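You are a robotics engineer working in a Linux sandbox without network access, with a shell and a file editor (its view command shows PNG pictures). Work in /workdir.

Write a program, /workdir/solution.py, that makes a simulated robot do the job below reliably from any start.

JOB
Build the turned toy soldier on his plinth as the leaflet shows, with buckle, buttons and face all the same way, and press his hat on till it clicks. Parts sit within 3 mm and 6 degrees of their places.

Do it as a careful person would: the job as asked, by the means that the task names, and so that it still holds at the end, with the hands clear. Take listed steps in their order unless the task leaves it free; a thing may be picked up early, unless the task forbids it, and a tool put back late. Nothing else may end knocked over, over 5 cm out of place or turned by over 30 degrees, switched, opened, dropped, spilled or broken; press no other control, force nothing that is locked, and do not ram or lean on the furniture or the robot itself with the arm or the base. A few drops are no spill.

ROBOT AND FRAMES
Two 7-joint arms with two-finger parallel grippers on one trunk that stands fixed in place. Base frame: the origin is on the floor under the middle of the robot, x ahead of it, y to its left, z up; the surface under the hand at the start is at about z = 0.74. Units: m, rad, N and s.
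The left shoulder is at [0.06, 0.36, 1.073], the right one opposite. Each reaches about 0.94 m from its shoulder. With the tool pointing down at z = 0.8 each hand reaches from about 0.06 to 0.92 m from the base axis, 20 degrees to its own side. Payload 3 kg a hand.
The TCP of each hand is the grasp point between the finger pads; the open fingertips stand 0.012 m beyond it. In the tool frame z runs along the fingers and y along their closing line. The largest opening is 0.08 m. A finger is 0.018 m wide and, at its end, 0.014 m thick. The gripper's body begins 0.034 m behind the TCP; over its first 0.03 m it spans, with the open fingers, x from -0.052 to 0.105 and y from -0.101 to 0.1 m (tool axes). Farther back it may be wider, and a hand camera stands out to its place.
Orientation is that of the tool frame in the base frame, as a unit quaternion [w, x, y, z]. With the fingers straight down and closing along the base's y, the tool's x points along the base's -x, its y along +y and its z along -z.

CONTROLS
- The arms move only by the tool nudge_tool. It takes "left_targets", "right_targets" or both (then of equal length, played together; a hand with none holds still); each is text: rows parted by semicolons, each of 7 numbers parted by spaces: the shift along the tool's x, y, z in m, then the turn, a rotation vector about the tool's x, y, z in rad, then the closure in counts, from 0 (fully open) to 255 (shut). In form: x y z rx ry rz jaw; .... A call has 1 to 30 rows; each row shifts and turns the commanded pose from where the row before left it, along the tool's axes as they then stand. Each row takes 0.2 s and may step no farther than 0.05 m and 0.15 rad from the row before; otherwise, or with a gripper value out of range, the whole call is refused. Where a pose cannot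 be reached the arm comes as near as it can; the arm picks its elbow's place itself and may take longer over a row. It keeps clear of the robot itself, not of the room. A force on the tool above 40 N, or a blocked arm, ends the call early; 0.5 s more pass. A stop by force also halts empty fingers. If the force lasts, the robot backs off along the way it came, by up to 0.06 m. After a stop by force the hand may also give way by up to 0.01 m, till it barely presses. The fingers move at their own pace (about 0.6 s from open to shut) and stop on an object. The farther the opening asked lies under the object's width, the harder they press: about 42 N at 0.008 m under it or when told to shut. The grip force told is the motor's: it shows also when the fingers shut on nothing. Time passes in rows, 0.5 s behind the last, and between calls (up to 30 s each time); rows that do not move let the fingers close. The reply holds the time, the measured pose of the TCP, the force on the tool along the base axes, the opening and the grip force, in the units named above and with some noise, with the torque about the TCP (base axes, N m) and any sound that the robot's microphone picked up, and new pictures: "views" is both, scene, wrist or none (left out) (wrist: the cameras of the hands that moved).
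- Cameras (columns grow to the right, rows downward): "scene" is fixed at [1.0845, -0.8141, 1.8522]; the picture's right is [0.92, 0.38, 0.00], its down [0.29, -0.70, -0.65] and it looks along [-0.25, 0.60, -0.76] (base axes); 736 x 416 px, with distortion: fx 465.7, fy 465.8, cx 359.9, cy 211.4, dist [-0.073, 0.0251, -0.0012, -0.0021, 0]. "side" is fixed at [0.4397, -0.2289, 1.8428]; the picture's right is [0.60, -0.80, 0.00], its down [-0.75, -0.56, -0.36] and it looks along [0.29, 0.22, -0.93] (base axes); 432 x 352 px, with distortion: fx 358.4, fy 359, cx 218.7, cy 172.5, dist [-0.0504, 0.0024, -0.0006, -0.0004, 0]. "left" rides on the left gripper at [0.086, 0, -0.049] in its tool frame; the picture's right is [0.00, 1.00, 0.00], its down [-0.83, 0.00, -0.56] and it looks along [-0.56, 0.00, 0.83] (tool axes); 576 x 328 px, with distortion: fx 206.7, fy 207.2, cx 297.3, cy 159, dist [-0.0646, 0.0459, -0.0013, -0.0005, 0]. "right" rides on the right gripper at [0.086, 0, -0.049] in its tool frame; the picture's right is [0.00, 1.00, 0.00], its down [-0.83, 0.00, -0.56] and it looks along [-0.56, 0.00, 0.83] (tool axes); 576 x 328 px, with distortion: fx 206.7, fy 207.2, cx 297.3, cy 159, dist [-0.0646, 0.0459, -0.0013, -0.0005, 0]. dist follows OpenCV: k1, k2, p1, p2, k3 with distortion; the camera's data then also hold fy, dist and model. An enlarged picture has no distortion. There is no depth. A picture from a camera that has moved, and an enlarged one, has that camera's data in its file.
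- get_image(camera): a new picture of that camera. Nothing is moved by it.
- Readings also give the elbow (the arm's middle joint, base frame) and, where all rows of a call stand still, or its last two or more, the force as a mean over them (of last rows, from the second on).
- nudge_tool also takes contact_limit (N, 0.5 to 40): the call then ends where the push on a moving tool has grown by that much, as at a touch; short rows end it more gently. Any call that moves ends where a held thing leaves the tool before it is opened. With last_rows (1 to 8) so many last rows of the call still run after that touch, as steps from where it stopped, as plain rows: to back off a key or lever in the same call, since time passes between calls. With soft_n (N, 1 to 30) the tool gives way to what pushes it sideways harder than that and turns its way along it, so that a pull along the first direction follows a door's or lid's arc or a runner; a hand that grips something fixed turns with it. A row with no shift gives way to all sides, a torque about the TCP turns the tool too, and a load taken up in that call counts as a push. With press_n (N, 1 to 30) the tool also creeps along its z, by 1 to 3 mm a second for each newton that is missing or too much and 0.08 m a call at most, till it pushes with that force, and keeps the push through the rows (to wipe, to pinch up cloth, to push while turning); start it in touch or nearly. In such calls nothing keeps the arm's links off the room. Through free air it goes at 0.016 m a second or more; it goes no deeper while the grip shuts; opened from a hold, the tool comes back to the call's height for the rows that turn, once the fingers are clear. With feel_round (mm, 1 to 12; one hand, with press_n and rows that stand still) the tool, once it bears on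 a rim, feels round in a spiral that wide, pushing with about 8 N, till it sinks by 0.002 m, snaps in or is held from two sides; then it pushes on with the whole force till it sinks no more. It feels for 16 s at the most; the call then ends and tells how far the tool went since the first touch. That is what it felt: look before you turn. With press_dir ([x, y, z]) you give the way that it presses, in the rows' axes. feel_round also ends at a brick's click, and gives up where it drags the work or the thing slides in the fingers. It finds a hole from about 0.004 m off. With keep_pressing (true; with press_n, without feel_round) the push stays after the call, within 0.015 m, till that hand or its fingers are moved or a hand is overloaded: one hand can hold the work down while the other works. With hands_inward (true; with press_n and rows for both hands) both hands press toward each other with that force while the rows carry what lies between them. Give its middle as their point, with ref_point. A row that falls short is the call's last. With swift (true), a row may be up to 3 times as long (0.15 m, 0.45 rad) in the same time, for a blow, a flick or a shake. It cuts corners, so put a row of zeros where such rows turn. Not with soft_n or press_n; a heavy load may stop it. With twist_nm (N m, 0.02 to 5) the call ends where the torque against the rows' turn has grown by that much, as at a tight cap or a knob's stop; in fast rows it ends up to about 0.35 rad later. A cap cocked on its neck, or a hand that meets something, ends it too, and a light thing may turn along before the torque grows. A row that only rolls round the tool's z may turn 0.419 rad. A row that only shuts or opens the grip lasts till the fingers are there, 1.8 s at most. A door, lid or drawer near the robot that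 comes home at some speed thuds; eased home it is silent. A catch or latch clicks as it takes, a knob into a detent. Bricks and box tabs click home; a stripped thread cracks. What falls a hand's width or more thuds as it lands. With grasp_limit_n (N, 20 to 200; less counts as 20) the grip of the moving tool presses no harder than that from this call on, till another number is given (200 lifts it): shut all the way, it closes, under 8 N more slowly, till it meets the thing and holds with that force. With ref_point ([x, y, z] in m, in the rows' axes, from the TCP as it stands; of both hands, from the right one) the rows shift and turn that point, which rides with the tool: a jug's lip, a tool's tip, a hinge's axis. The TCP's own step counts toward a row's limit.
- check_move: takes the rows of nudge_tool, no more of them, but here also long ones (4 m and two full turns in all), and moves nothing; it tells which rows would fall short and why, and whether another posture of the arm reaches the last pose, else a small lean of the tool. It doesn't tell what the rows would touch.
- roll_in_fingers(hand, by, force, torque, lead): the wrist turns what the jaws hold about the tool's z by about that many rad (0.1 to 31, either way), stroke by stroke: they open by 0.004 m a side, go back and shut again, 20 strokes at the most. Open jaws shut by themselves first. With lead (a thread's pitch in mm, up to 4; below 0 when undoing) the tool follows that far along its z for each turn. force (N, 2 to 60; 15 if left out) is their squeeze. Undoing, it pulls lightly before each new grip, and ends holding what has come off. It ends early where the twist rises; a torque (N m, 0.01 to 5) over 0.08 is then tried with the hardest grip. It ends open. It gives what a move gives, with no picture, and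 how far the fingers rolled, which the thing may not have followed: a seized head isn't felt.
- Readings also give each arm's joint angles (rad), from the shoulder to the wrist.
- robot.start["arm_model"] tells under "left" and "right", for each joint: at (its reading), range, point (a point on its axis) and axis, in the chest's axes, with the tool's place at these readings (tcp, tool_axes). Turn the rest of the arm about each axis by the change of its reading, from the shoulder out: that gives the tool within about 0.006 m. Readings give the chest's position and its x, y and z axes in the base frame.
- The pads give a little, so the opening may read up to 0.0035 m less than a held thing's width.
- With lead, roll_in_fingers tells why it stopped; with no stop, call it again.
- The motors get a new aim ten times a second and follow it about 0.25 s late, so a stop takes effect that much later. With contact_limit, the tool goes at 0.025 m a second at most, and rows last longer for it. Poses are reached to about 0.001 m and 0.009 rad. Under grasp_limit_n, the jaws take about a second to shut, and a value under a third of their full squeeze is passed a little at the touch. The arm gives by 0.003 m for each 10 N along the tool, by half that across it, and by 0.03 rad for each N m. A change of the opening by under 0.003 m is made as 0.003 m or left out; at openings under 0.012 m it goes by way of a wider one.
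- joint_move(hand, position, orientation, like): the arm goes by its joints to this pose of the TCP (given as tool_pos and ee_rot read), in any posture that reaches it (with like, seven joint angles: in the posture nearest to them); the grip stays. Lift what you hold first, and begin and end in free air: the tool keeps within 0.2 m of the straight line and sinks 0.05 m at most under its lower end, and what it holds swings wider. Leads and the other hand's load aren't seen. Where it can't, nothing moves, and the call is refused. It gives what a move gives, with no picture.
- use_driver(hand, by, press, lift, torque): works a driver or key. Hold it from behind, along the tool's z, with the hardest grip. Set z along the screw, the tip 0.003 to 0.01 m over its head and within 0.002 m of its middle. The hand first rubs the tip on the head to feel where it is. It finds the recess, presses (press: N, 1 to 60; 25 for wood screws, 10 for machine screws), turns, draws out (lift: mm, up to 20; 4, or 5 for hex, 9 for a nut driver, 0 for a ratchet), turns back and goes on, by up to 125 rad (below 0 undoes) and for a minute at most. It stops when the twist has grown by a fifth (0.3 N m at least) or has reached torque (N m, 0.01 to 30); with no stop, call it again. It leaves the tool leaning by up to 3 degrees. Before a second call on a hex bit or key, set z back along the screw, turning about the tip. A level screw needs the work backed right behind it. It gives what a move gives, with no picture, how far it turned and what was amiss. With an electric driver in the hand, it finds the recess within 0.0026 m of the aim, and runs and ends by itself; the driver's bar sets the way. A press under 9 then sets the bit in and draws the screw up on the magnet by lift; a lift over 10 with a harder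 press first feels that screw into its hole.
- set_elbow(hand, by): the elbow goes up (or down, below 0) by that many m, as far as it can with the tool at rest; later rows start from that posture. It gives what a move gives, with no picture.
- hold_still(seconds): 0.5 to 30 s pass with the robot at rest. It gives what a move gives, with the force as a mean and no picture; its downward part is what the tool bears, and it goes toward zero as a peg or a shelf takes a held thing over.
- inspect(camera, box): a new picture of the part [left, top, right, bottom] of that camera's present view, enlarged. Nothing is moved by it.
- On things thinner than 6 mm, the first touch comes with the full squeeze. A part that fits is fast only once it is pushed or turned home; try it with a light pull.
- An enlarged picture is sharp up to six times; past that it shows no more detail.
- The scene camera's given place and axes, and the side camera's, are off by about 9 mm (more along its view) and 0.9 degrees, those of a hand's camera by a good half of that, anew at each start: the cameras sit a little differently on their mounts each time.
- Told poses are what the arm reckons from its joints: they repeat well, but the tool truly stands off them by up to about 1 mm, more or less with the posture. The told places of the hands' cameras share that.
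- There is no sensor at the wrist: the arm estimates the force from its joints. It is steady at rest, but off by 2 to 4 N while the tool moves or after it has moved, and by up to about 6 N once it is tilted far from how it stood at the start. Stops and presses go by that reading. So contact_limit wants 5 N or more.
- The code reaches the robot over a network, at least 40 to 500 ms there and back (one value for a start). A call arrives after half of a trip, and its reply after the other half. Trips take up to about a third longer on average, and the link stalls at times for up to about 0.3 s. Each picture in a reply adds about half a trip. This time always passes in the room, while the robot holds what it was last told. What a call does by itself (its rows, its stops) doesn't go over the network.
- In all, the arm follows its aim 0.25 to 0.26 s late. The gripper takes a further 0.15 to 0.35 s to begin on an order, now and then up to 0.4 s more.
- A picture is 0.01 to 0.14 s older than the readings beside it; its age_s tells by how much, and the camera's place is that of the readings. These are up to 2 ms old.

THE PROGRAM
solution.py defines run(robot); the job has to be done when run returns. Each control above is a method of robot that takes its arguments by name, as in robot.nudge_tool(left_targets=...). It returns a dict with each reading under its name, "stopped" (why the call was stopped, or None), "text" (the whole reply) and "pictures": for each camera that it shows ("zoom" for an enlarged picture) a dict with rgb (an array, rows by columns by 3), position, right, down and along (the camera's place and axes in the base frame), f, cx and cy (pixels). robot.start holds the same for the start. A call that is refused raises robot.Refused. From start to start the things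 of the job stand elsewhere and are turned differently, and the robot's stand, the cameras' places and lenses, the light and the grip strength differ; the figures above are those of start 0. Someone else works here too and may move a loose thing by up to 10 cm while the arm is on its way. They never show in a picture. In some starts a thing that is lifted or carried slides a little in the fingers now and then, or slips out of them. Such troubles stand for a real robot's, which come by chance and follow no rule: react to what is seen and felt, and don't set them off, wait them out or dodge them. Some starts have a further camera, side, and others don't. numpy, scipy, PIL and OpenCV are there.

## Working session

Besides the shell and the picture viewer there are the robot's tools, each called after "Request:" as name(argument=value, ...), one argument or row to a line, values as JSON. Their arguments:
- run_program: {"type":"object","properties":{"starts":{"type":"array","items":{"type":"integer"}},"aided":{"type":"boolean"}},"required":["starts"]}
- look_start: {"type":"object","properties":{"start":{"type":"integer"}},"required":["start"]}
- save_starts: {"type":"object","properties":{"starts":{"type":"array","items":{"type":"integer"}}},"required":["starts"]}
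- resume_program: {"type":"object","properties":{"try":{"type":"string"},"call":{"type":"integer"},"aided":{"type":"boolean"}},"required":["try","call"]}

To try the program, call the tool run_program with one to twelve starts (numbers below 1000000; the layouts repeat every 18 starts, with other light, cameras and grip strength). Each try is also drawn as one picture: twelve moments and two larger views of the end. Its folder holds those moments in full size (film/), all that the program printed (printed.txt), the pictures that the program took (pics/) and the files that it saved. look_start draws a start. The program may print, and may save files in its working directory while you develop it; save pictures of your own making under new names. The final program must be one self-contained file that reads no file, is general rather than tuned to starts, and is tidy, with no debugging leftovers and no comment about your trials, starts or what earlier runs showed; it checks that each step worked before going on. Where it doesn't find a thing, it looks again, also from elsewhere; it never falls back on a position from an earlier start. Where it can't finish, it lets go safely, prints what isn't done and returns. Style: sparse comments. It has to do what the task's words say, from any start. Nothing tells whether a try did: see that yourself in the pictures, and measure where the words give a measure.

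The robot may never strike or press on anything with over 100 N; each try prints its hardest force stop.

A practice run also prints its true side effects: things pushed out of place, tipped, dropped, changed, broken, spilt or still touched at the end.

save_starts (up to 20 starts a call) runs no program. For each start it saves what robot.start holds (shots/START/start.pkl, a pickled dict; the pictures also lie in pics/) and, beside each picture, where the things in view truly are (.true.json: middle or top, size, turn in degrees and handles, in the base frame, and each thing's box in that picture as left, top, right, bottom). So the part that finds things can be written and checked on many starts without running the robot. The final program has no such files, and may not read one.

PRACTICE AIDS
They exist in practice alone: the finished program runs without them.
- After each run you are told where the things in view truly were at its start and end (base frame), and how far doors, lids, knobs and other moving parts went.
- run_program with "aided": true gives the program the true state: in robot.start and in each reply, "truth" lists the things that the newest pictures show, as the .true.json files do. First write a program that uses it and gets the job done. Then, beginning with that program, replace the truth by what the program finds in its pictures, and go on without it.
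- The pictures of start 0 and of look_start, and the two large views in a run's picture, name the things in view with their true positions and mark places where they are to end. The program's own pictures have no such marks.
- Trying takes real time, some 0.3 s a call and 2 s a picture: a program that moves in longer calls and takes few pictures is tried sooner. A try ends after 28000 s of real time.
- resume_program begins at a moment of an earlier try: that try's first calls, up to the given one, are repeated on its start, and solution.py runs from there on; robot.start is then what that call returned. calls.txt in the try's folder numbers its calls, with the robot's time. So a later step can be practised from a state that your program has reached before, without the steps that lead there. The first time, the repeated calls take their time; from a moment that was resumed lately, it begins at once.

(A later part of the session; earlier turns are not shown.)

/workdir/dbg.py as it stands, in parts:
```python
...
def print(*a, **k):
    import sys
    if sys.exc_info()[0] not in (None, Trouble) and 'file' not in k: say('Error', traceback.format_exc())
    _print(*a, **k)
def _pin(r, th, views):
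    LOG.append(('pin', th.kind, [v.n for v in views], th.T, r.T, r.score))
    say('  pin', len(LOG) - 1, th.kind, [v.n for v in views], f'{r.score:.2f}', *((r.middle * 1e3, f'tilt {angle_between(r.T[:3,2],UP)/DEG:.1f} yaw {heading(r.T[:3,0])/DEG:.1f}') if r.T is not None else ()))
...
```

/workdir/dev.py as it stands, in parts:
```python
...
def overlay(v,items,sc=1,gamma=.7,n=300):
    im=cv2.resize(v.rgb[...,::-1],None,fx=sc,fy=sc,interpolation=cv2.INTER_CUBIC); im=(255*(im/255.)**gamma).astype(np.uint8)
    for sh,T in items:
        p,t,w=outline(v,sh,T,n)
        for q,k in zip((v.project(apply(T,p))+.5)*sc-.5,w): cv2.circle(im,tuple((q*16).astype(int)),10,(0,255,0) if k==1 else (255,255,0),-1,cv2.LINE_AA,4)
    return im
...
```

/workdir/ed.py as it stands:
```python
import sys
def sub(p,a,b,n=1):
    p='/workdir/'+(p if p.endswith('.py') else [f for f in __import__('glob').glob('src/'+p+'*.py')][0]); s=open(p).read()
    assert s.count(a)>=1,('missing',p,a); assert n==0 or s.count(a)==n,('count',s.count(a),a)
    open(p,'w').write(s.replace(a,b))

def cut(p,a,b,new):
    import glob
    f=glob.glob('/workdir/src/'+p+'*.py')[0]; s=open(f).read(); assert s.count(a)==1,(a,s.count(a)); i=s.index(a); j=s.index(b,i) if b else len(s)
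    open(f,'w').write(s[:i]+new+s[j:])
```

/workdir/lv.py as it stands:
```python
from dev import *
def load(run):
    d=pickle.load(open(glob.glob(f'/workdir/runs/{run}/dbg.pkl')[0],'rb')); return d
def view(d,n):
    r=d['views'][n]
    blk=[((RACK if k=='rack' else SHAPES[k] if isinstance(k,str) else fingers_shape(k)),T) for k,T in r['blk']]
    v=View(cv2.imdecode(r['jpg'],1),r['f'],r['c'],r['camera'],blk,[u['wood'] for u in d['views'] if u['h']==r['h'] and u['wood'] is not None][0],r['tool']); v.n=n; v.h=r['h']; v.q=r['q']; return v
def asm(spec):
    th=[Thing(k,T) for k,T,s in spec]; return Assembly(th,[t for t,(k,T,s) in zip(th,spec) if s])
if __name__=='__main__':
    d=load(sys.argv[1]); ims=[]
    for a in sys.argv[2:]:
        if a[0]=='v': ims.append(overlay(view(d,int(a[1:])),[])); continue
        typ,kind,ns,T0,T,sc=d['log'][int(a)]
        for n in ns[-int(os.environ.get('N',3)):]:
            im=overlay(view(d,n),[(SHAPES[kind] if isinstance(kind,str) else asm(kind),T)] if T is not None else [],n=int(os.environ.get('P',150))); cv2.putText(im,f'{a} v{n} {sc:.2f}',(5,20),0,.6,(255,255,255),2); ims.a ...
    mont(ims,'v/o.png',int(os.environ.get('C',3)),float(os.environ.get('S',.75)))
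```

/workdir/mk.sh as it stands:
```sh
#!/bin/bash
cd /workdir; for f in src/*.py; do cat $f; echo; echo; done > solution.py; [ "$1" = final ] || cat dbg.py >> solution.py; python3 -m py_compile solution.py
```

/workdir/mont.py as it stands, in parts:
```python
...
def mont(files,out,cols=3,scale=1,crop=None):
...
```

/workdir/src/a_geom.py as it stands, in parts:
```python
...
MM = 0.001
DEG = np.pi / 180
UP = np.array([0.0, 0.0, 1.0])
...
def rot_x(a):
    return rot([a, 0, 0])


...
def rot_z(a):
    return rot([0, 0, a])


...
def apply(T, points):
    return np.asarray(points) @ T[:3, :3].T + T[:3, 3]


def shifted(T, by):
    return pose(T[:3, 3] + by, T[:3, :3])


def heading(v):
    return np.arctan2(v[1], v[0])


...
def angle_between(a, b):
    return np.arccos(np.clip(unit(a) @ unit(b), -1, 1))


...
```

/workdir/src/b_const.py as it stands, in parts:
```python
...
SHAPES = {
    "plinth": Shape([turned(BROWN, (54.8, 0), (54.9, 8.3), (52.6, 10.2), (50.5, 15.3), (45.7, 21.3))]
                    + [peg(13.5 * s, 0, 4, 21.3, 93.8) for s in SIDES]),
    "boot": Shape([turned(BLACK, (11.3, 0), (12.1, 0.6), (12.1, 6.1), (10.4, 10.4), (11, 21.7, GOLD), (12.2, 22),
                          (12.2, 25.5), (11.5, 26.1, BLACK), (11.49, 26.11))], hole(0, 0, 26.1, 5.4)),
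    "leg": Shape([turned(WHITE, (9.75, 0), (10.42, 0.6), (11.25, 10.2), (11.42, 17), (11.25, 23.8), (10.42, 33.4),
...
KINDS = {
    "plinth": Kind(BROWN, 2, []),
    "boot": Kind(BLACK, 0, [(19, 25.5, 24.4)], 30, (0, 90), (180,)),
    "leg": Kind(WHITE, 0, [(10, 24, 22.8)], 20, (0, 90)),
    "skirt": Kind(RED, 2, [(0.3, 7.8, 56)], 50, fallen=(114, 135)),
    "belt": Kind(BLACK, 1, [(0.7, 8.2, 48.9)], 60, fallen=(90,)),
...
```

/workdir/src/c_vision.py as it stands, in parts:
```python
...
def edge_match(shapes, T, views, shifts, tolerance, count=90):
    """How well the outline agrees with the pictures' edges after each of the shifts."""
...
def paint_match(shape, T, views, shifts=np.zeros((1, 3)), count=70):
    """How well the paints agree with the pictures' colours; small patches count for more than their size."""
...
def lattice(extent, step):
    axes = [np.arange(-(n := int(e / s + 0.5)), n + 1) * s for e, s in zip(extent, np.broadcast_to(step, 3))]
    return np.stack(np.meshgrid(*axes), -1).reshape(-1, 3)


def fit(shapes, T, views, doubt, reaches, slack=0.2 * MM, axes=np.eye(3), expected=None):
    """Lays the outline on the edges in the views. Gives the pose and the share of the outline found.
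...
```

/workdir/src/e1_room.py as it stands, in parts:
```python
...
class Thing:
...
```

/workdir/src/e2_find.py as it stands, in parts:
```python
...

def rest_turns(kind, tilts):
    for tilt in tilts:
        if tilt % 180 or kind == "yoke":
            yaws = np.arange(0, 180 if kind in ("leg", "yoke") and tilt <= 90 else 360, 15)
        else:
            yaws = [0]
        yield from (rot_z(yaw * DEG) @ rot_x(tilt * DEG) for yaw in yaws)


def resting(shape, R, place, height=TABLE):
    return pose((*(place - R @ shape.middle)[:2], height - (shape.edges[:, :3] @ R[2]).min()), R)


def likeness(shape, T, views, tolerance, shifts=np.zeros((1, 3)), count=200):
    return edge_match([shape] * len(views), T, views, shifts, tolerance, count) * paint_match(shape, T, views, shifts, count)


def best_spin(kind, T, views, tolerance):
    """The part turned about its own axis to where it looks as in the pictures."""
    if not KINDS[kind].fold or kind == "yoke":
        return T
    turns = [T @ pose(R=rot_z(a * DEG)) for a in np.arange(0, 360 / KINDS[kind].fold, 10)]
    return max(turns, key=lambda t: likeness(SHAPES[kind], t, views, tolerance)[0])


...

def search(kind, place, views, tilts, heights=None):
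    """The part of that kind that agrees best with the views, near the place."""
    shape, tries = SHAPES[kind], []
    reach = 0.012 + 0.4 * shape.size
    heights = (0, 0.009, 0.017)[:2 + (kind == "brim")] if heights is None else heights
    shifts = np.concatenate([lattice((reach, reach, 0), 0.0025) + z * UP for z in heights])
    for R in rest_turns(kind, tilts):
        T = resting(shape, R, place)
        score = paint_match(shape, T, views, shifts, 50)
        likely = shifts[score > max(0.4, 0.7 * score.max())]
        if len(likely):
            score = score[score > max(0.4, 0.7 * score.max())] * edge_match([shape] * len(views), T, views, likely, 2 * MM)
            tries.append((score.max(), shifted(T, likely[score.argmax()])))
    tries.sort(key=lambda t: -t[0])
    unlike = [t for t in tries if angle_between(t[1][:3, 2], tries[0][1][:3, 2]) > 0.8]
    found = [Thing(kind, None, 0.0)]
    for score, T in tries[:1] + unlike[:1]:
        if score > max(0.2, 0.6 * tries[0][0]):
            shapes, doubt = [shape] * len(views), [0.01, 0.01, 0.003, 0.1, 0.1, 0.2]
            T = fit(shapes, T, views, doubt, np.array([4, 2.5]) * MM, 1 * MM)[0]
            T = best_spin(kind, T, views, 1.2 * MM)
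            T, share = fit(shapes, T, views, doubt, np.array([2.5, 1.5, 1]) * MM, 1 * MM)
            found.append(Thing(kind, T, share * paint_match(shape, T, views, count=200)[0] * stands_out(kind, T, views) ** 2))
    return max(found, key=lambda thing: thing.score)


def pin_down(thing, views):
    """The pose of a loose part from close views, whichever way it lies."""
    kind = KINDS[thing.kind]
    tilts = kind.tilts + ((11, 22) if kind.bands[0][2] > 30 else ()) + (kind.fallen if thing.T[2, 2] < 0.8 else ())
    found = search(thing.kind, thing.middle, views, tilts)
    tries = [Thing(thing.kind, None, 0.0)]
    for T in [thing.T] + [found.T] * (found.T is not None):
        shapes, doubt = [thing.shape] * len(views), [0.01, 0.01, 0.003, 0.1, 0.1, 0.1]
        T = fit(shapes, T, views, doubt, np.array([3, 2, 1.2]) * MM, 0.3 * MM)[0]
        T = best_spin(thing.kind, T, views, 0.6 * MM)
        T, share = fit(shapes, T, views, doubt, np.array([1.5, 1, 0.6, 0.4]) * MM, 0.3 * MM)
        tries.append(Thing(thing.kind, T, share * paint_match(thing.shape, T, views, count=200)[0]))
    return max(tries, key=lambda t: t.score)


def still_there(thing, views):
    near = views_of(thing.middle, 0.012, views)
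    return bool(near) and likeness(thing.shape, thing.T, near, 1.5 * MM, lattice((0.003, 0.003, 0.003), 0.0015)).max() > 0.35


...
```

```bash
cd /workdir; grep "chest\|TROUBLE" runs/031_start98/log.txt | sed -n '91,170p' | grep -v measure | cut -c1-150; S=.6 python3 lv.py 031_start98 106 107 108 111 114 134
```

```text
1250.8 TROUBLE the chest has moved
      chest 0.29 [824.  153.5 760.8] tilt 164 
1276.8 do_step chest
1276.8 study chest
1294.8   pin 141 chest [217] 0.42 [824.2 153.3 760.2] tilt 166.5 yaw -138.9
1305.4   pin 142 chest [217, 218] 0.40 [824.  153.1 760.2] tilt 165.1 yaw 177.2
1324.4   pin 143 chest [217, 218, 219] 0.35 [824.2 153.7 760.8] tilt 164.4 yaw -127.0
1324.4 PLAN left chest None
1324.4 shift chest
1324.4 PLAN left chest cost 4.61 rough True w 52 open 62 toolz [0.34, -0.63, -0.7] -> [-0.5, -0.01, -0.87] end [750.1 375.4 780.3]
1324.4 grasp chest
1346.4 TROUBLE the chest has moved
      chest 0.35 [824.2 153.7 760.8] tilt 164 
1368.8 do_step chest
1368.8 study chest
1385.4   pin 147 chest [233] 0.41 [824.9 153.8 759.8] tilt 161.1 yaw -169.2
1396.2   pin 148 chest [233, 234] 0.41 [824.  153.4 760.4] tilt 166.1 yaw 175.8
1415.3   pin 149 chest [233, 234, 235] 0.34 [824.3 154.  760.7] tilt 165.1 yaw -86.2
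1415.3 PLAN left chest None
1415.3 shift chest
1415.3 PLAN left chest cost 4.72 rough True w 52 open 62 toolz [0.48, -0.21, -0.85] -> [-0.57, -0.51, -0.64] end [698.8 346.7 778.5]
1415.3 grasp chest
1438.2 TROUBLE the chest has moved
      chest 0.34 [824.3 154.  760.7] tilt 165 
1459.0 do_step chest
1459.0 study chest
1474.5   pin 153 chest [249] 0.42 [824.5 153.2 759.9] tilt 166.2 yaw -134.7
1485.1   pin 154 chest [249, 250] 0.39 [824.  153.1 760.2] tilt 165.4 yaw -178.5
1504.3   pin 155 chest [249, 250, 251] 0.35 [824.1 153.7 760.7] tilt 164.4 yaw -131.6
1504.3 PLAN left chest None
1504.3 shift chest
1504.3 PLAN left chest cost 4.88 rough True w 52 open 62 toolz [0.26, -0.16, -0.95] -> [-0.16, -0.85, -0.5] end [804.6 249.7 780.3]
1504.3 grasp chest
1558.7 do_step chest
1558.7 study chest
1564.1   pin 161 chest [254] 0.87 [803.7 233.8 773.8] tilt 90.5 yaw 170.1
1575.4   pin 162 chest [254, 255] 0.81 [803.6 234.1 773.5] tilt 91.7 yaw 164.8
1586.8   pin 163 chest [254, 255, 256] 0.76 [803.7 234.1 773.5] tilt 91.5 yaw 165.4
1586.8 PLAN left chest None
1586.8 shift chest
1586.8 PLAN left chest cost 1.67 rough True w 52 open 62 toolz [-0.04, -0.52, -0.85] -> [-0.15, 0.75, -0.64] end [666.2 475.7 745.1]
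1586.8 grasp chest
1633.9 do_step chest
1633.9 study chest
1639.4   pin 168 chest [259] 0.49 [671.6 476.8 765. ] tilt 0.8 yaw 88.3
1649.3   pin 169 chest [259, 260] 0.71 [671.  476.5 764.9] tilt 0.0 yaw -90.2
1659.9   pin 170 chest [259, 260, 261] 0.70 [671.1 476.5 764.9] tilt 0.0 yaw -90.2
1659.9 PLAN left chest cost 0.10 rough False w 52 open 62 toolz [0.15, 0.09, -0.98] -> [-0.03, 0.17, -0.98] end [649.5  39.2 849.9]
1659.9 grasp chest
1689.2 build_in chest
1690.3   held 175 chest [264] 0.74 d [-0.  -0.2  0. ] r [ 0.  -0.1 -0.2]
1697.6 locate_guide chest
1709.5   held 178 chest [267] 0.77 d [-0.1  0.1  0.1] r [-0.1  0.3  0. ]
1709.5 start_on chest
1713.5 push_home chest
1715.9   held 179 chest [268] 0.80 d [-0.  0.  0.] r [-0.   0.   0.1]
1715.9   seat error chest 0.9 1.6 0.5
1720.8 check_seat chest chest
1728.1   seat error chest 0.4 -0.8 0.2
```

View /workdir/v/o.png

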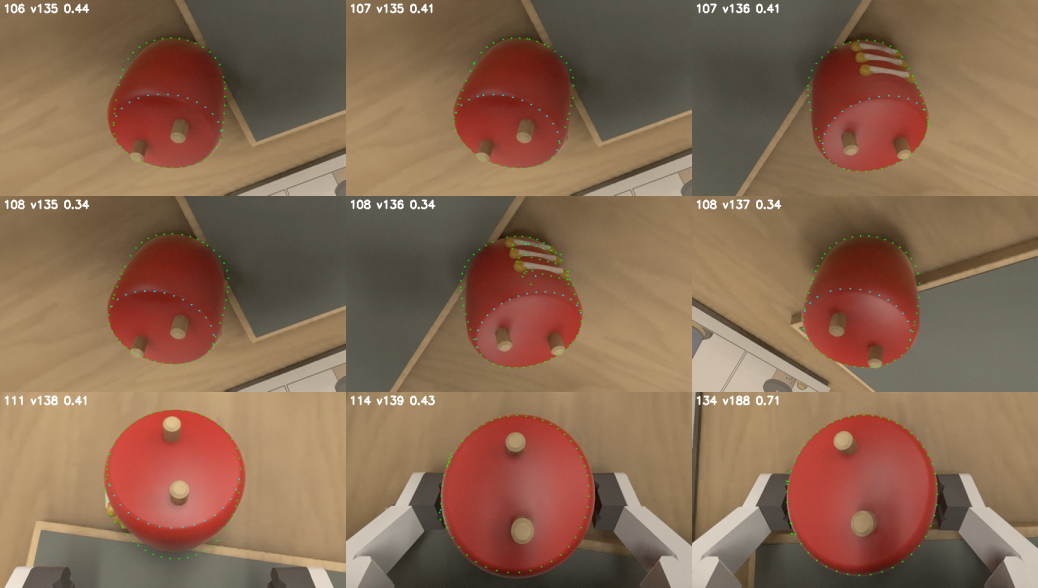

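```bash
cd /workdir; cat lv.py | head -40; cat src/c_vision.py | sed -n 60,238p
```

```text
from dev import *
def load(run):
    d=pickle.load(open(glob.glob(f'/workdir/runs/{run}/dbg.pkl')[0],'rb')); return d
def view(d,n):
    r=d['views'][n]
    blk=[((RACK if k=='rack' else SHAPES[k] if isinstance(k,str) else fingers_shape(k)),T) for k,T in r['blk']]
    v=View(cv2.imdecode(r['jpg'],1),r['f'],r['c'],r['camera'],blk,[u['wood'] for u in d['views'] if u['h']==r['h'] and u['wood'] is not None][0],r['tool']); v.n=n; v.h=r['h']; v.q=r['q']; return v
def asm(spec):
    th=[Thing(k,T) for k,T,s in spec]; return Assembly(th,[t for t,(k,T,s) in zip(th,spec) if s])
if __name__=='__main__':
    d=load(sys.argv[1]); ims=[]
    for a in sys.argv[2:]:
        if a[0]=='v': ims.append(overlay(view(d,int(a[1:])),[])); continue
        typ,kind,ns,T0,T,sc=d['log'][int(a)]
        for n in ns[-int(os.environ.get('N',3)):]:
            im=overlay(view(d,n),[(SHAPES[kind] if isinstance(kind,str) else asm(kind),T)] if T is not None else [],n=int(os.environ.get('P',150))); cv2.putText(im,f'{a} v{n} {sc:.2f}',(5,20),0,.6,(255,255,255),2); ims.append(im)
    mont(ims,'v/o.png',int(os.environ.get('C',3)),float(os.environ.get('S',.75)))
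    grey = change.mean(-1)
    return np.sqrt(grey ** 2 + 2 * ((change - grey[..., None]) ** 2).sum(-1)) / (0.03 * colour.mean(-1) + 1.5)


def sample(image, uv):
    uv = uv.astype(np.float32)
    return cv2.remap(image, uv[..., 0], uv[..., 1], cv2.INTER_LINEAR, borderMode=cv2.BORDER_REPLICATE)


def hidden(points, eye, shape, T, margin):
    """Which points the shape at T hides from the eye."""
    back = inv(T)
    points, eye = apply(back, points), apply(back, eye)
    way = unit(eye - points)
    along = ((shape.middle - points) * way).sum(1)
    room = (shape.size + 0.002) ** 2 - ((shape.middle - points) ** 2).sum(1) + along ** 2
    half = np.sqrt(np.maximum(room, 0))
    t, end = np.maximum(along - half, 0.8 * MM), np.minimum(along + half, np.linalg.norm(eye - points, axis=1))
    live, out = np.flatnonzero((room > 0) & (t < end)), np.zeros(len(points), bool)
    for _ in range(40):
        if not len(live):
            break
        d = shape.distance(points[live] + way[live] * t[live, None])
        out[live[d < margin]] = True
        t[live] += np.maximum(0.8 * d, 0.3 * MM + 0.08 * np.minimum(t[live], 0.015))
        live = live[(d >= margin) & (t[live] < end[live])]
    return out


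def visible(view, shape, T, points, margin=0.6 * MM):
    world, eye = apply(T, points), view.camera[:3, 3]
    keep = np.flatnonzero(view.inside(view.project(world)))
    for other, at, gap in [(shape, T, -0.12 * MM)] + [(s, at, margin) for s, at in view.blockers]:
        keep = keep[~hidden(world[keep], eye, other, at, gap)]
    return keep


def outline(view, shape, T, count=400):
    """Points on the edges that the view should show: place, direction and weight."""
    e = shape.edges
    to_eye = unit(apply(inv(T), view.camera[:3, 3]) - (e[:, :3] + e[:, 3:6]) / 2)
    a, b = (e[:, 6:9] * to_eye).sum(1), (e[:, 9:12] * to_eye).sum(1)
    weight = np.where(a * b < 0, 1.0, e[:, 12] * (a > 0))
    k = np.flatnonzero(weight)
    length = np.linalg.norm(np.cross(e[k, 3:6] - e[k, :3], to_eye[k]), axis=1)
    total = np.cumsum(length)
    at = (np.arange(count) + 0.5) / count * total[-1]
    i = np.searchsorted(total, at)
    k, s = k[i], ((total[i] - at) / length[i])[:, None]
    points = e[k, :3] * s + e[k, 3:6] * (1 - s)
    keep = visible(view, shape, T, points)
    return points[keep], unit(e[k, 3:6] - e[k, :3])[keep], weight[k][keep]


def across(view, T, points, ways):
    world = apply(T, points)
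    uv = view.project(world)
    t = unit(view.project(world + 1e-4 * ways @ T[:3, :3].T) - uv)
    return uv, np.c_[-t[:, 1], t[:, 0]]


def find_edges(view, uv, normal, reach):
    """The offset along each normal to the likeliest edge, and how clear that edge is."""
    step = 0.5 if reach < 6 else 1.0
    s = np.arange(-np.ceil(reach / step) - 2, np.ceil(reach / step) + 3) * step
    line = uv[:, None] + s[None, :, None] * normal[:, None]
    side = normal[:, None, ::-1] * [1.2, -1.2]
    colour = (sample(view.smooth, line - side) + sample(view.smooth, line) + sample(view.smooth, line + side)) / 3
    change = (colour[:, 2:] - colour[:, :-2]) / (2 * step)
    g = contrast(change, np.zeros(3))
    mid, strength = g[:, 1:-1], contrast(change[:, 1:-1], colour[:, 2:-2])
    clear = strength ** 2 / (1 + strength ** 2)
    peak = (mid >= g[:, :-2]) & (mid > g[:, 2:])
    score = peak * clear * strength ** 0.25 * np.exp(-(s[2:-2] / reach) ** 2)
    rows, k = np.arange(len(uv)), score.argmax(1)
    lo, top, hi = g[rows, k], g[rows, k + 1], g[rows, k + 2]
    offset = s[k + 2] + step * np.clip((lo - hi) / (2 * np.minimum(lo - 2 * top + hi, -1e-6)), -1, 1)
    return offset, clear[rows, k] * peak[rows, k]


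def pick_out(layers, layer, uv):
    u, v = np.moveaxis(np.round(uv).astype(int), -1, 0)
    return layers[layer, v.clip(0, layers.shape[1] - 1), u.clip(0, layers.shape[2] - 1)]


def edge_match(shapes, T, views, shifts, tolerance, count=90):
    """How well the outline agrees with the pictures' edges after each of the shifts."""
    found, wanted = np.zeros(len(shifts)), 1e-9
    for shape, view in zip(shapes, views):
        points, ways, weight = outline(view, shape, T, count)
        if len(points):
            normal = across(view, T, points, ways)[1]
            layer = np.round(np.arctan2(normal[:, 1], normal[:, 0]) * 8 / np.pi).astype(int) % 8
            field = view.edge_field(max(1, round(tolerance * view.scale(apply(T, shape.middle)))))
            found += pick_out(field, layer, view.project(apply(T, points) + shifts[:, None])) @ weight
            wanted += weight.sum()
    return found / wanted


def paint_match(shape, T, views, shifts=np.zeros((1, 3)), count=70):
    """How well the paints agree with the pictures' colours; small patches count for more than their size."""
    found, wanted = np.zeros(len(shifts)), 1e-9
    spots, paint = shape.spots, shape.spots[:, 7].astype(int)
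    for view in views:
        facing = (spots[:, 3:6] * unit(apply(inv(T), view.camera[:3, 3]) - spots[:, :3])).sum(1)
        area = spots[:, 6] * facing * (facing > 0.25)
        total = np.cumsum(area / (np.bincount(paint, area)[paint] + 2e-5) ** 0.4)
        k = np.searchsorted(total, (np.arange(count) + 0.5) / count * total[-1])
        k = k[visible(view, shape, T, spots[k, :3])]
        found += pick_out(view.paints, paint[k], view.project(apply(T, spots[k, :3]) + shifts[:, None])).sum(1, float)
        wanted += len(k)
    return found / wanted


def lattice(extent, step):
    axes = [np.arange(-(n := int(e / s + 0.5)), n + 1) * s for e, s in zip(extent, np.broadcast_to(step, 3))]
    return np.stack(np.meshgrid(*axes), -1).reshape(-1, 3)


def fit(shapes, T, views, doubt, reaches, slack=0.2 * MM, axes=np.eye(3), expected=None):
    """Lays the outline on the edges in the views. Gives the pose and the share of the outline found.

    The doubt is that of the expected place and turn along the axes; each view may be off by the slack."""
    expected, middle = T if expected is None else expected, shapes[0].middle
    frame = np.kron(np.eye(2), axes)
    firmness = frame @ np.diag(np.asarray(doubt, float) ** -2) @ frame.T
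    nudges, share = np.zeros((len(views), 3)), 0.0
    for reach in reaches:
        seen, found, wanted = [], 0.0, 1e-9
        for k, (shape, view) in enumerate(zip(shapes, views)):
            at, scale = shifted(T, nudges[k]), view.scale(apply(T, middle))
            points, ways, weight = outline(view, shape, at, 300 if len(shape.edges) < 3000 else 800)
            if len(points) > 10:
                uv, normal = across(view, at, points, ways)
                offset, clear = find_edges(view, uv, normal, max(reach * scale, 1.5))
                noise = np.hypot(0.4, 0.05 * MM * scale)
                seen.append((k, points, uv + offset[:, None] * normal, normal, 0.15 * weight * clear / noise ** 2,
                             max(reach * scale / 3, noise)))
                found += (weight * clear) @ (abs(offset) < max(1.0, 0.2 * MM * scale))
                wanted += weight.sum()
        share = found / wanted
        for _ in range(4):
            pivot = apply(T, middle)
            H = np.eye(6 + nudges.size) / slack ** 2
            H[:6, :6] = firmness
            b = H @ np.r_[apply(expected, middle) - pivot, rotvec(expected[:3, :3] @ T[:3, :3].T), -nudges.ravel()]
            for k, points, target, normal, weight, spread_px in seen:
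                world = apply(T, points)
                miss = ((target - views[k].project(world + nudges[k])) * normal).sum(1)
                g = views[k].slopes(world, normal)
                J, w = np.c_[g, np.cross(world - pivot, g), g], weight / (1 + (miss / spread_px) ** 2) ** 2
                rows = np.r_[:6, 6 + 3 * k:9 + 3 * k]
                H[np.ix_(rows, rows)] += J.T @ (J * w[:, None])
                b[rows] += J.T @ (w * miss)
            x = np.linalg.solve(H, b)
            T = pose(pivot + x[:3], rot(x[3:6])) @ pose(-pivot) @ T
            nudges += x[6:].reshape(-1, 3)
    return T, share


class FingerLines:
    middle, size = np.zeros(3), 0.0

    def __init__(self, width):
        ends = np.concatenate([(FINGER_EDGES + np.tile([0, width / 2, 0], 2)) * np.tile([1, s, 1], 2) for s in SIDES])
        self.edges = np.c_[ends, np.tile([*-MOUNT[:3, 2], *-MOUNT[:3, 2], 1], (len(ends), 1))]

    def distance(self, points):
        return np.ones(len(points))


def true_mount(views, widths):
    """Where the camera truly sits on the hand, from views of the fingers at several openings."""
    views = [View(v.rgb, v.f, v.centre, np.eye(4)) for v in views]
    lines, told = [FingerLines(w) for w in widths], inv(MOUNT)
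    shifts = lattice((0.015, 0.015, 0.028), (0.0013, 0.0013, 0.002))
    T = shifted(told, shifts[edge_match(lines, told, views, shifts, 0.8 * MM).argmax()])
    T, share = fit(lines, T, views, [0.02] * 3 + [0.015] * 3, np.array([2, 1.5, 1, 0.6, 0.4, 0.3, 0.3]) * MM, 0.02 * MM)
    return inv(T), share
```

```bash
cd /workdir; cat > t19.py <<'EOF'
from lv import *
d=load('031_start98'); typ,kind,ns,T0,T,sc=d['log'][108]
views=[view(d,n) for n in ns]; shape=SHAPES[kind]; place=apply(T0,shape.middle); print(place*1e3, shape.middle, shape.size)
reach=0.012+0.4*shape.size
shifts=np.concatenate([lattice((reach,reach,0),.0025)+z*UP for z in (0,.009)])
res=[]
for R in rest_turns(kind,(0,11,22,86,156)):
    T=resting(shape,R,place); s=paint_match(shape,T,views,shifts,50); ok=s>max(.4,.7*s.max())
    if ok.any():
        e=edge_match([shape]*3,T,views,shifts[ok],2*MM); k=(s[ok]*e).argmax(); res.append((s[ok][k]*e[k],s[ok][k],e[k],shifted(T,shifts[ok][k])))
    else: res.append((0,s.max(),0,T))
res.sort(key=lambda r:-r[0])
for r in res[:14]: print(np.round(r[:3],2),round(angle_between(r[3][:3,2],UP)/DEG),r[3][:3,2].round(2),apply(r[3],shape.middle)*1e3)
up=[r for r in res if r[3][2,2]>.5][:3]
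for r in up:
    T=r[3]; print('up',np.round(r[:3],2),T[:3,2].round(2)); shapes,doubt=[shape]*3,[.01,.01,.003,.1,.1,.2]
    T=fit(shapes,T,views,doubt,np.array([4,2.5])*MM,1*MM)[0]; T=best_spin(kind,T,views,1.2*MM); T,share=fit(shapes,T,views,doubt,np.array([2.5,1.5,1])*MM,1*MM)
    print(share,paint_match(shape,T,views,count=200),T[:3,2].round(2),apply(T,shape.middle)*1e3)
EOF
python3 t19.py
```

```text
[823.99 153.2  760.35] [ 0.   -0.    0.03] 0.034598224861537255
[0.67 0.89 0.75] 156 [-0.39 -0.11 -0.91] [823.99 153.2  764.15]
[0.66 0.88 0.74] 156 [-0.41  0.   -0.91] [821.49 153.2  764.15]
[0.63 0.87 0.72] 156 [-0.35 -0.2  -0.91] [823.99 153.2  764.15]
[0.61 0.85 0.72] 156 [-0.35  0.2  -0.91] [821.49 153.2  764.15]
[0.61 0.85 0.72] 156 [ 0.    0.41 -0.91] [823.99 153.2  764.15]
[0.61 0.85 0.72] 156 [-0.39  0.11 -0.91] [823.99 155.7  764.15]
[0.59 0.85 0.69] 156 [-0.29  0.29 -0.91] [821.49 153.2  764.15]
[0.58 0.88 0.65] 86 [0.5  0.86 0.07] [826.49 158.2  766.4 ]
[0.57 0.81 0.7 ] 156 [ 0.11  0.39 -0.91] [823.99 153.2  764.15]
[0.56 0.82 0.69] 156 [-0.11  0.39 -0.91] [821.49 153.2  764.15]
[0.56 0.85 0.66] 86 [0.71 0.71 0.07] [826.49 155.7  766.4 ]
[0.56 0.85 0.66] 156 [-0.2   0.35 -0.91] [823.99 153.2  764.15]
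[0.55 0.85 0.65] 86 [ 1.   -0.    0.07] [828.99 155.7  766.4 ]
[0.55 0.76 0.72] 11 [ 0.19 -0.    0.98] [826.49 153.2  769.03]
up [0.55 0.76 0.72] [ 0.19 -0.    0.98]
0.22599916268477543 [0.78] [ 0.2  -0.08  0.98] [827.02 154.08 770.58]
up [0.54 0.79 0.68] [ 0.32 -0.19  0.93]
0.2688813365633486 [0.79] [ 0.23 -0.16  0.96] [826.08 152.42 771.03]
up [0.54 0.77 0.69] [0.18 0.05 0.98]
0.27420872529952117 [0.81] [ 0.1  -0.08  0.99] [824.79 152.48 769.53]
```

```bash
cd /workdir; cat > t19.py <<'EOF'
from lv import *
d=load('031_start98'); typ,kind,ns,T0,T,sc=d['log'][108]
views=[view(d,n) for n in ns]; shape=SHAPES[kind]; place=apply(T0,shape.middle)
shifts=lattice((.006,.006,.004),.002)
res=[]; t0=time.time()
for R in rest_turns(kind,(0,11,22)):
  for spin in range(0,360,20):
    T=resting(shape,R@rot_z(spin*DEG),place); s=likeness(shape,T,views,1.5*MM,shifts,80); res.append((s.max(),shifted(T,shifts[s.argmax()])))
res.sort(key=lambda r:-r[0]); print(time.time()-t0)
ims=[]
for r in res[:6]:
    T=r[1]; print('up',round(r[0],2),T[:3,2].round(2),round(heading(T[:3,0])/DEG),apply(T,shape.middle)*1e3,end=' -> '); shapes,doubt=[shape]*3,[.01,.01,.003,.1,.1,.2]
    T,share=fit(shapes,T,views,doubt,np.array([3,2,1.2,1,.6,.4])*MM,.3*MM)
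    print(round(share,2),paint_match(shape,T,views,count=200),T[:3,2].round(2),round(heading(T[:3,0])/DEG),apply(T,shape.middle)*1e3)
    if not ims: ims=[overlay(v,[(shape,T)]) for v in views]
mont(ims,'v/o.png',3,.7)
EOF
python3 t19.py
```

```text
53.52588438987732
up 0.79 [ 0.   -0.19  0.98] 100 [823.99 151.2  769.12] -> 0.81 [0.91] [-0.01 -0.22  0.98] 102 [824.22 151.72 769.7 ]
up 0.75 [-0.05 -0.18  0.98] 105 [823.99 151.2  769.14] -> 0.81 [0.91] [-0.01 -0.22  0.98] 102 [824.22 151.71 769.7 ]
up 0.7 [ 0.05 -0.18  0.98] 95 [823.99 151.2  769.1 ] -> 0.81 [0.91] [-0.01 -0.22  0.98] 102 [824.23 151.72 769.69]
up 0.64 [ 0.1  -0.17  0.98] 110 [823.99 151.2  769.1 ] -> 0.81 [0.91] [-0.01 -0.22  0.98] 102 [824.23 151.72 769.69]
up 0.63 [-0.1  -0.17  0.98] 90 [823.99 151.2  769.14] -> 0.59 [0.9] [-0.03 -0.22  0.97] 98 [823.97 151.62 769.68]
up 0.63 [ 0.   -0.19  0.98] -80 [823.99 151.2  769.1 ] -> 0.67 [0.81] [-0.01 -0.22  0.98] -78 [823.52 151.57 769.67]
```

```bash
cd /workdir; python3 - <<'EOF'
import glob,re,collections,numpy as np
S=collections.defaultdict(list)
for f in sorted(glob.glob('runs/02[16]_start*/log.txt')+glob.glob('runs/031_start*/log.txt')+glob.glob('runs/019_start*/log.txt')):
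    cur=None; last=None
    for l in open(f):
        m=re.search(r' study (\w+)',l)
        if m: cur=m[1]; last=None; continue
        m=re.search(r'pin (\d+) (\w+) \[([\d, ]+)\] ([\d.]+)(.*)',l)
        if m and cur==m[2] and len(m[3].split(','))==(3 if cur in('belt','chest','head') else 2): S[cur].append((float(m[4]),f.split('/')[1],m[1],m[5][-22:])); cur=None
for k,v in S.items():
    v.sort(); print(k,len(v),np.percentile([a[0] for a in v],[10,50]).round(2),[a for a in v if a[0]<.55 and 'start98' not in a[1]][:5])
EOF
```

```text
boot 69 [0.5  0.56] [(0.21, '019_start17', '17', '.2] tilt 0.2 yaw -11.5'), (0.44, '026_start79', '14', '3] tilt 91.8 yaw 167.5'), (0.46, '026_start76', '20', '53.2] tilt 0.1 yaw 8.7'), (0.47, '019_start14', '1', '3. ] tilt 0.1 yaw -3.1'), (0.47, '026_start78', '14', '3.4] tilt 0.1 yaw 16.3')]
leg 62 [0.52 0.66] [(0.24, '026_start86', '27', '65.9] tilt 0.4 yaw 0.3'), (0.44, '019_start12', '40', '6.2] tilt 0.0 yaw -3.6'), (0.49, '021_start59', '42', '7.1] tilt 0.1 yaw -0.9'), (0.51, '031_start92', '42', '6.8] tilt 0.0 yaw -0.5'), (0.52, '021_start62', '50', '6.4] tilt 0.2 yaw -6.2')]
skirt 31 [0.83 0.86] []
belt 36 [0.71 0.77] []
chest 43 [0.34 0.7 ] []
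yoke 38 [0.84 0.91] []
arm 105 [0.75 0.79] [(0.38, '021_start62', '129', '.7] tilt 93.0 yaw 98.8')]
head 28 [0.53 0.6 ] [(0.51, '019_start14', '175', '.6] tilt 0.0 yaw 151.4'), (0.52, '021_start59', '149', '6.1] tilt 0.2 yaw 33.2'), (0.52, '026_start87', '150', '5.4] tilt 0.2 yaw 45.1'), (0.54, '019_start13', '152', '6.1] tilt 0.0 yaw 83.4'), (0.54, '019_start17', '156', '5] tilt 0.2 yaw -127.8')]
brim 28 [0.73 0.78] []
hat 28 [0.78 0.82] []
plume 29 [0.53 0.63] [(0.49, '026_start83', '181', '69.2] tilt 0.1 yaw 0.4'), (0.5, '031_start95', '190', '9.1] tilt 0.1 yaw -8.8'), (0.5, '031_start96', '178', '0.6] tilt 0.4 yaw -7.8'), (0.54, '021_start55', '192', '60.1] tilt 0.2 yaw 0.1'), (0.54, '031_start99', '193', '9. ] tilt 0.2 yaw -0.9')]
```

```bash
cd /workdir; cat > /tmp/e.py <<'EOF'
from ed import *
sub('e2', '''def rest_turns(kind, tilts):
    for tilt in tilts:
''', '''def rest_turns(kind, tilts, spins):
    for tilt, spin in itertools.product(tilts, spins):
''')
sub('e2', "yield from (rot_z(yaw * DEG) @ rot_x(tilt * DEG) for yaw in yaws)", "yield from (rot_z(yaw * DEG) @ rot_x(tilt * DEG) @ rot_z(spin * DEG) for yaw in yaws)")
sub('e2', "def search(kind, place, views, tilts, heights=None):", "def search(kind, place, views, tilts, heights=None, spins=(0,)):")
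sub('e2', "for R in rest_turns(kind, tilts):", "for R in rest_turns(kind, tilts, spins):")
cut('e2', 'def pin_down(thing, views):', 'def still_there', '''def pin_down(thing, views, thorough=False):
    """The pose of a loose part from close views, whichever way it lies."""
    kind = KINDS[thing.kind]
    tilts = kind.tilts + (11, 22) * (kind.bands[0][2] > 30) + kind.fallen * bool(thorough or thing.T[2, 2] < 0.8)
    found = search(thing.kind, thing.middle, views, tilts, spins=range(0, 360 // kind.fold, 30) if thorough else (0,))
    tries = [Thing(thing.kind, None, 0.0)]
    for T in [thing.T] + [found.T] * (found.T is not None):
        shapes, doubt = [thing.shape] * len(views), [0.01, 0.01, 0.003, 0.1, 0.1, 0.1]
        T = fit(shapes, T, views, doubt, np.array([3, 2, 1.2]) * MM, 0.3 * MM)[0]
        T = best_spin(thing.kind, T, views, 0.6 * MM)
        T, share = fit(shapes, T, views, doubt, np.array([1.5, 1, 0.6, 0.4]) * MM, 0.3 * MM)
        tries.append(Thing(thing.kind, T, share * paint_match(thing.shape, T, views, count=200)[0]))
    best = max(tries, key=lambda t: t.score)
    if best.score < 0.5 and kind.fold and len(views) > 1 and not thorough:
        return pin_down(thing, views, True)
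    return best


''')
sub('dbg.py', 'def _pin(r, th, views):', 'def _pin(r, th, views, *a):')
EOF
python3 - < /tmp/e.py; ./mk.sh; cat > t19.py <<'EOF'
from lv import *
for run,idx in (('031_start98',(107,108,116,128,162,169)),):
  d=load(run)
  for i in idx:
    typ,kind,ns,T0,T,sc=d['log'][i]; t=time.time()
    f=pin_down(Thing(kind,T0),[view(d,n) for n in ns]); print(run,i,ns,round(sc,2),'->',round(f.score,2),f.T[:3,2].round(2),round(heading(f.T[:3,0])/DEG),f.middle*1e3,f'{time.time()-t:.0f}s',flush=True)
EOF
python3 t19.py; grep -n "rest_turns" src/*.py
```

```text
031_start98 107 [135, 136] 0.41 -> 0.72 [-0.01 -0.22  0.98] 102 [824.27 151.51 769.41] 58s
031_start98 108 [135, 136, 137] 0.34 -> 0.74 [-0.01 -0.22  0.98] 102 [824.23 151.72 769.7 ] 84s
031_start98 116 [152, 153] 0.34 -> 0.71 [-0.01 -0.22  0.98] 102 [824.36 151.72 769.67] 55s
031_start98 128 [184, 185] 0.32 -> 0.72 [-0.01 -0.22  0.98] 102 [824.29 151.5  769.52] 55s
031_start98 162 [254, 255] 0.81 -> 0.81 [ 0.18  0.98 -0.03] 165 [803.63 234.06 773.51] 9s
031_start98 169 [259, 260] 0.71 -> 0.71 [ 0. -0.  1.] -90 [670.97 476.51 764.93] 7s
src/e2_find.py:122:def rest_turns(kind, tilts, spins):
src/e2_find.py:167:    for R in rest_turns(kind, tilts, spins):
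```

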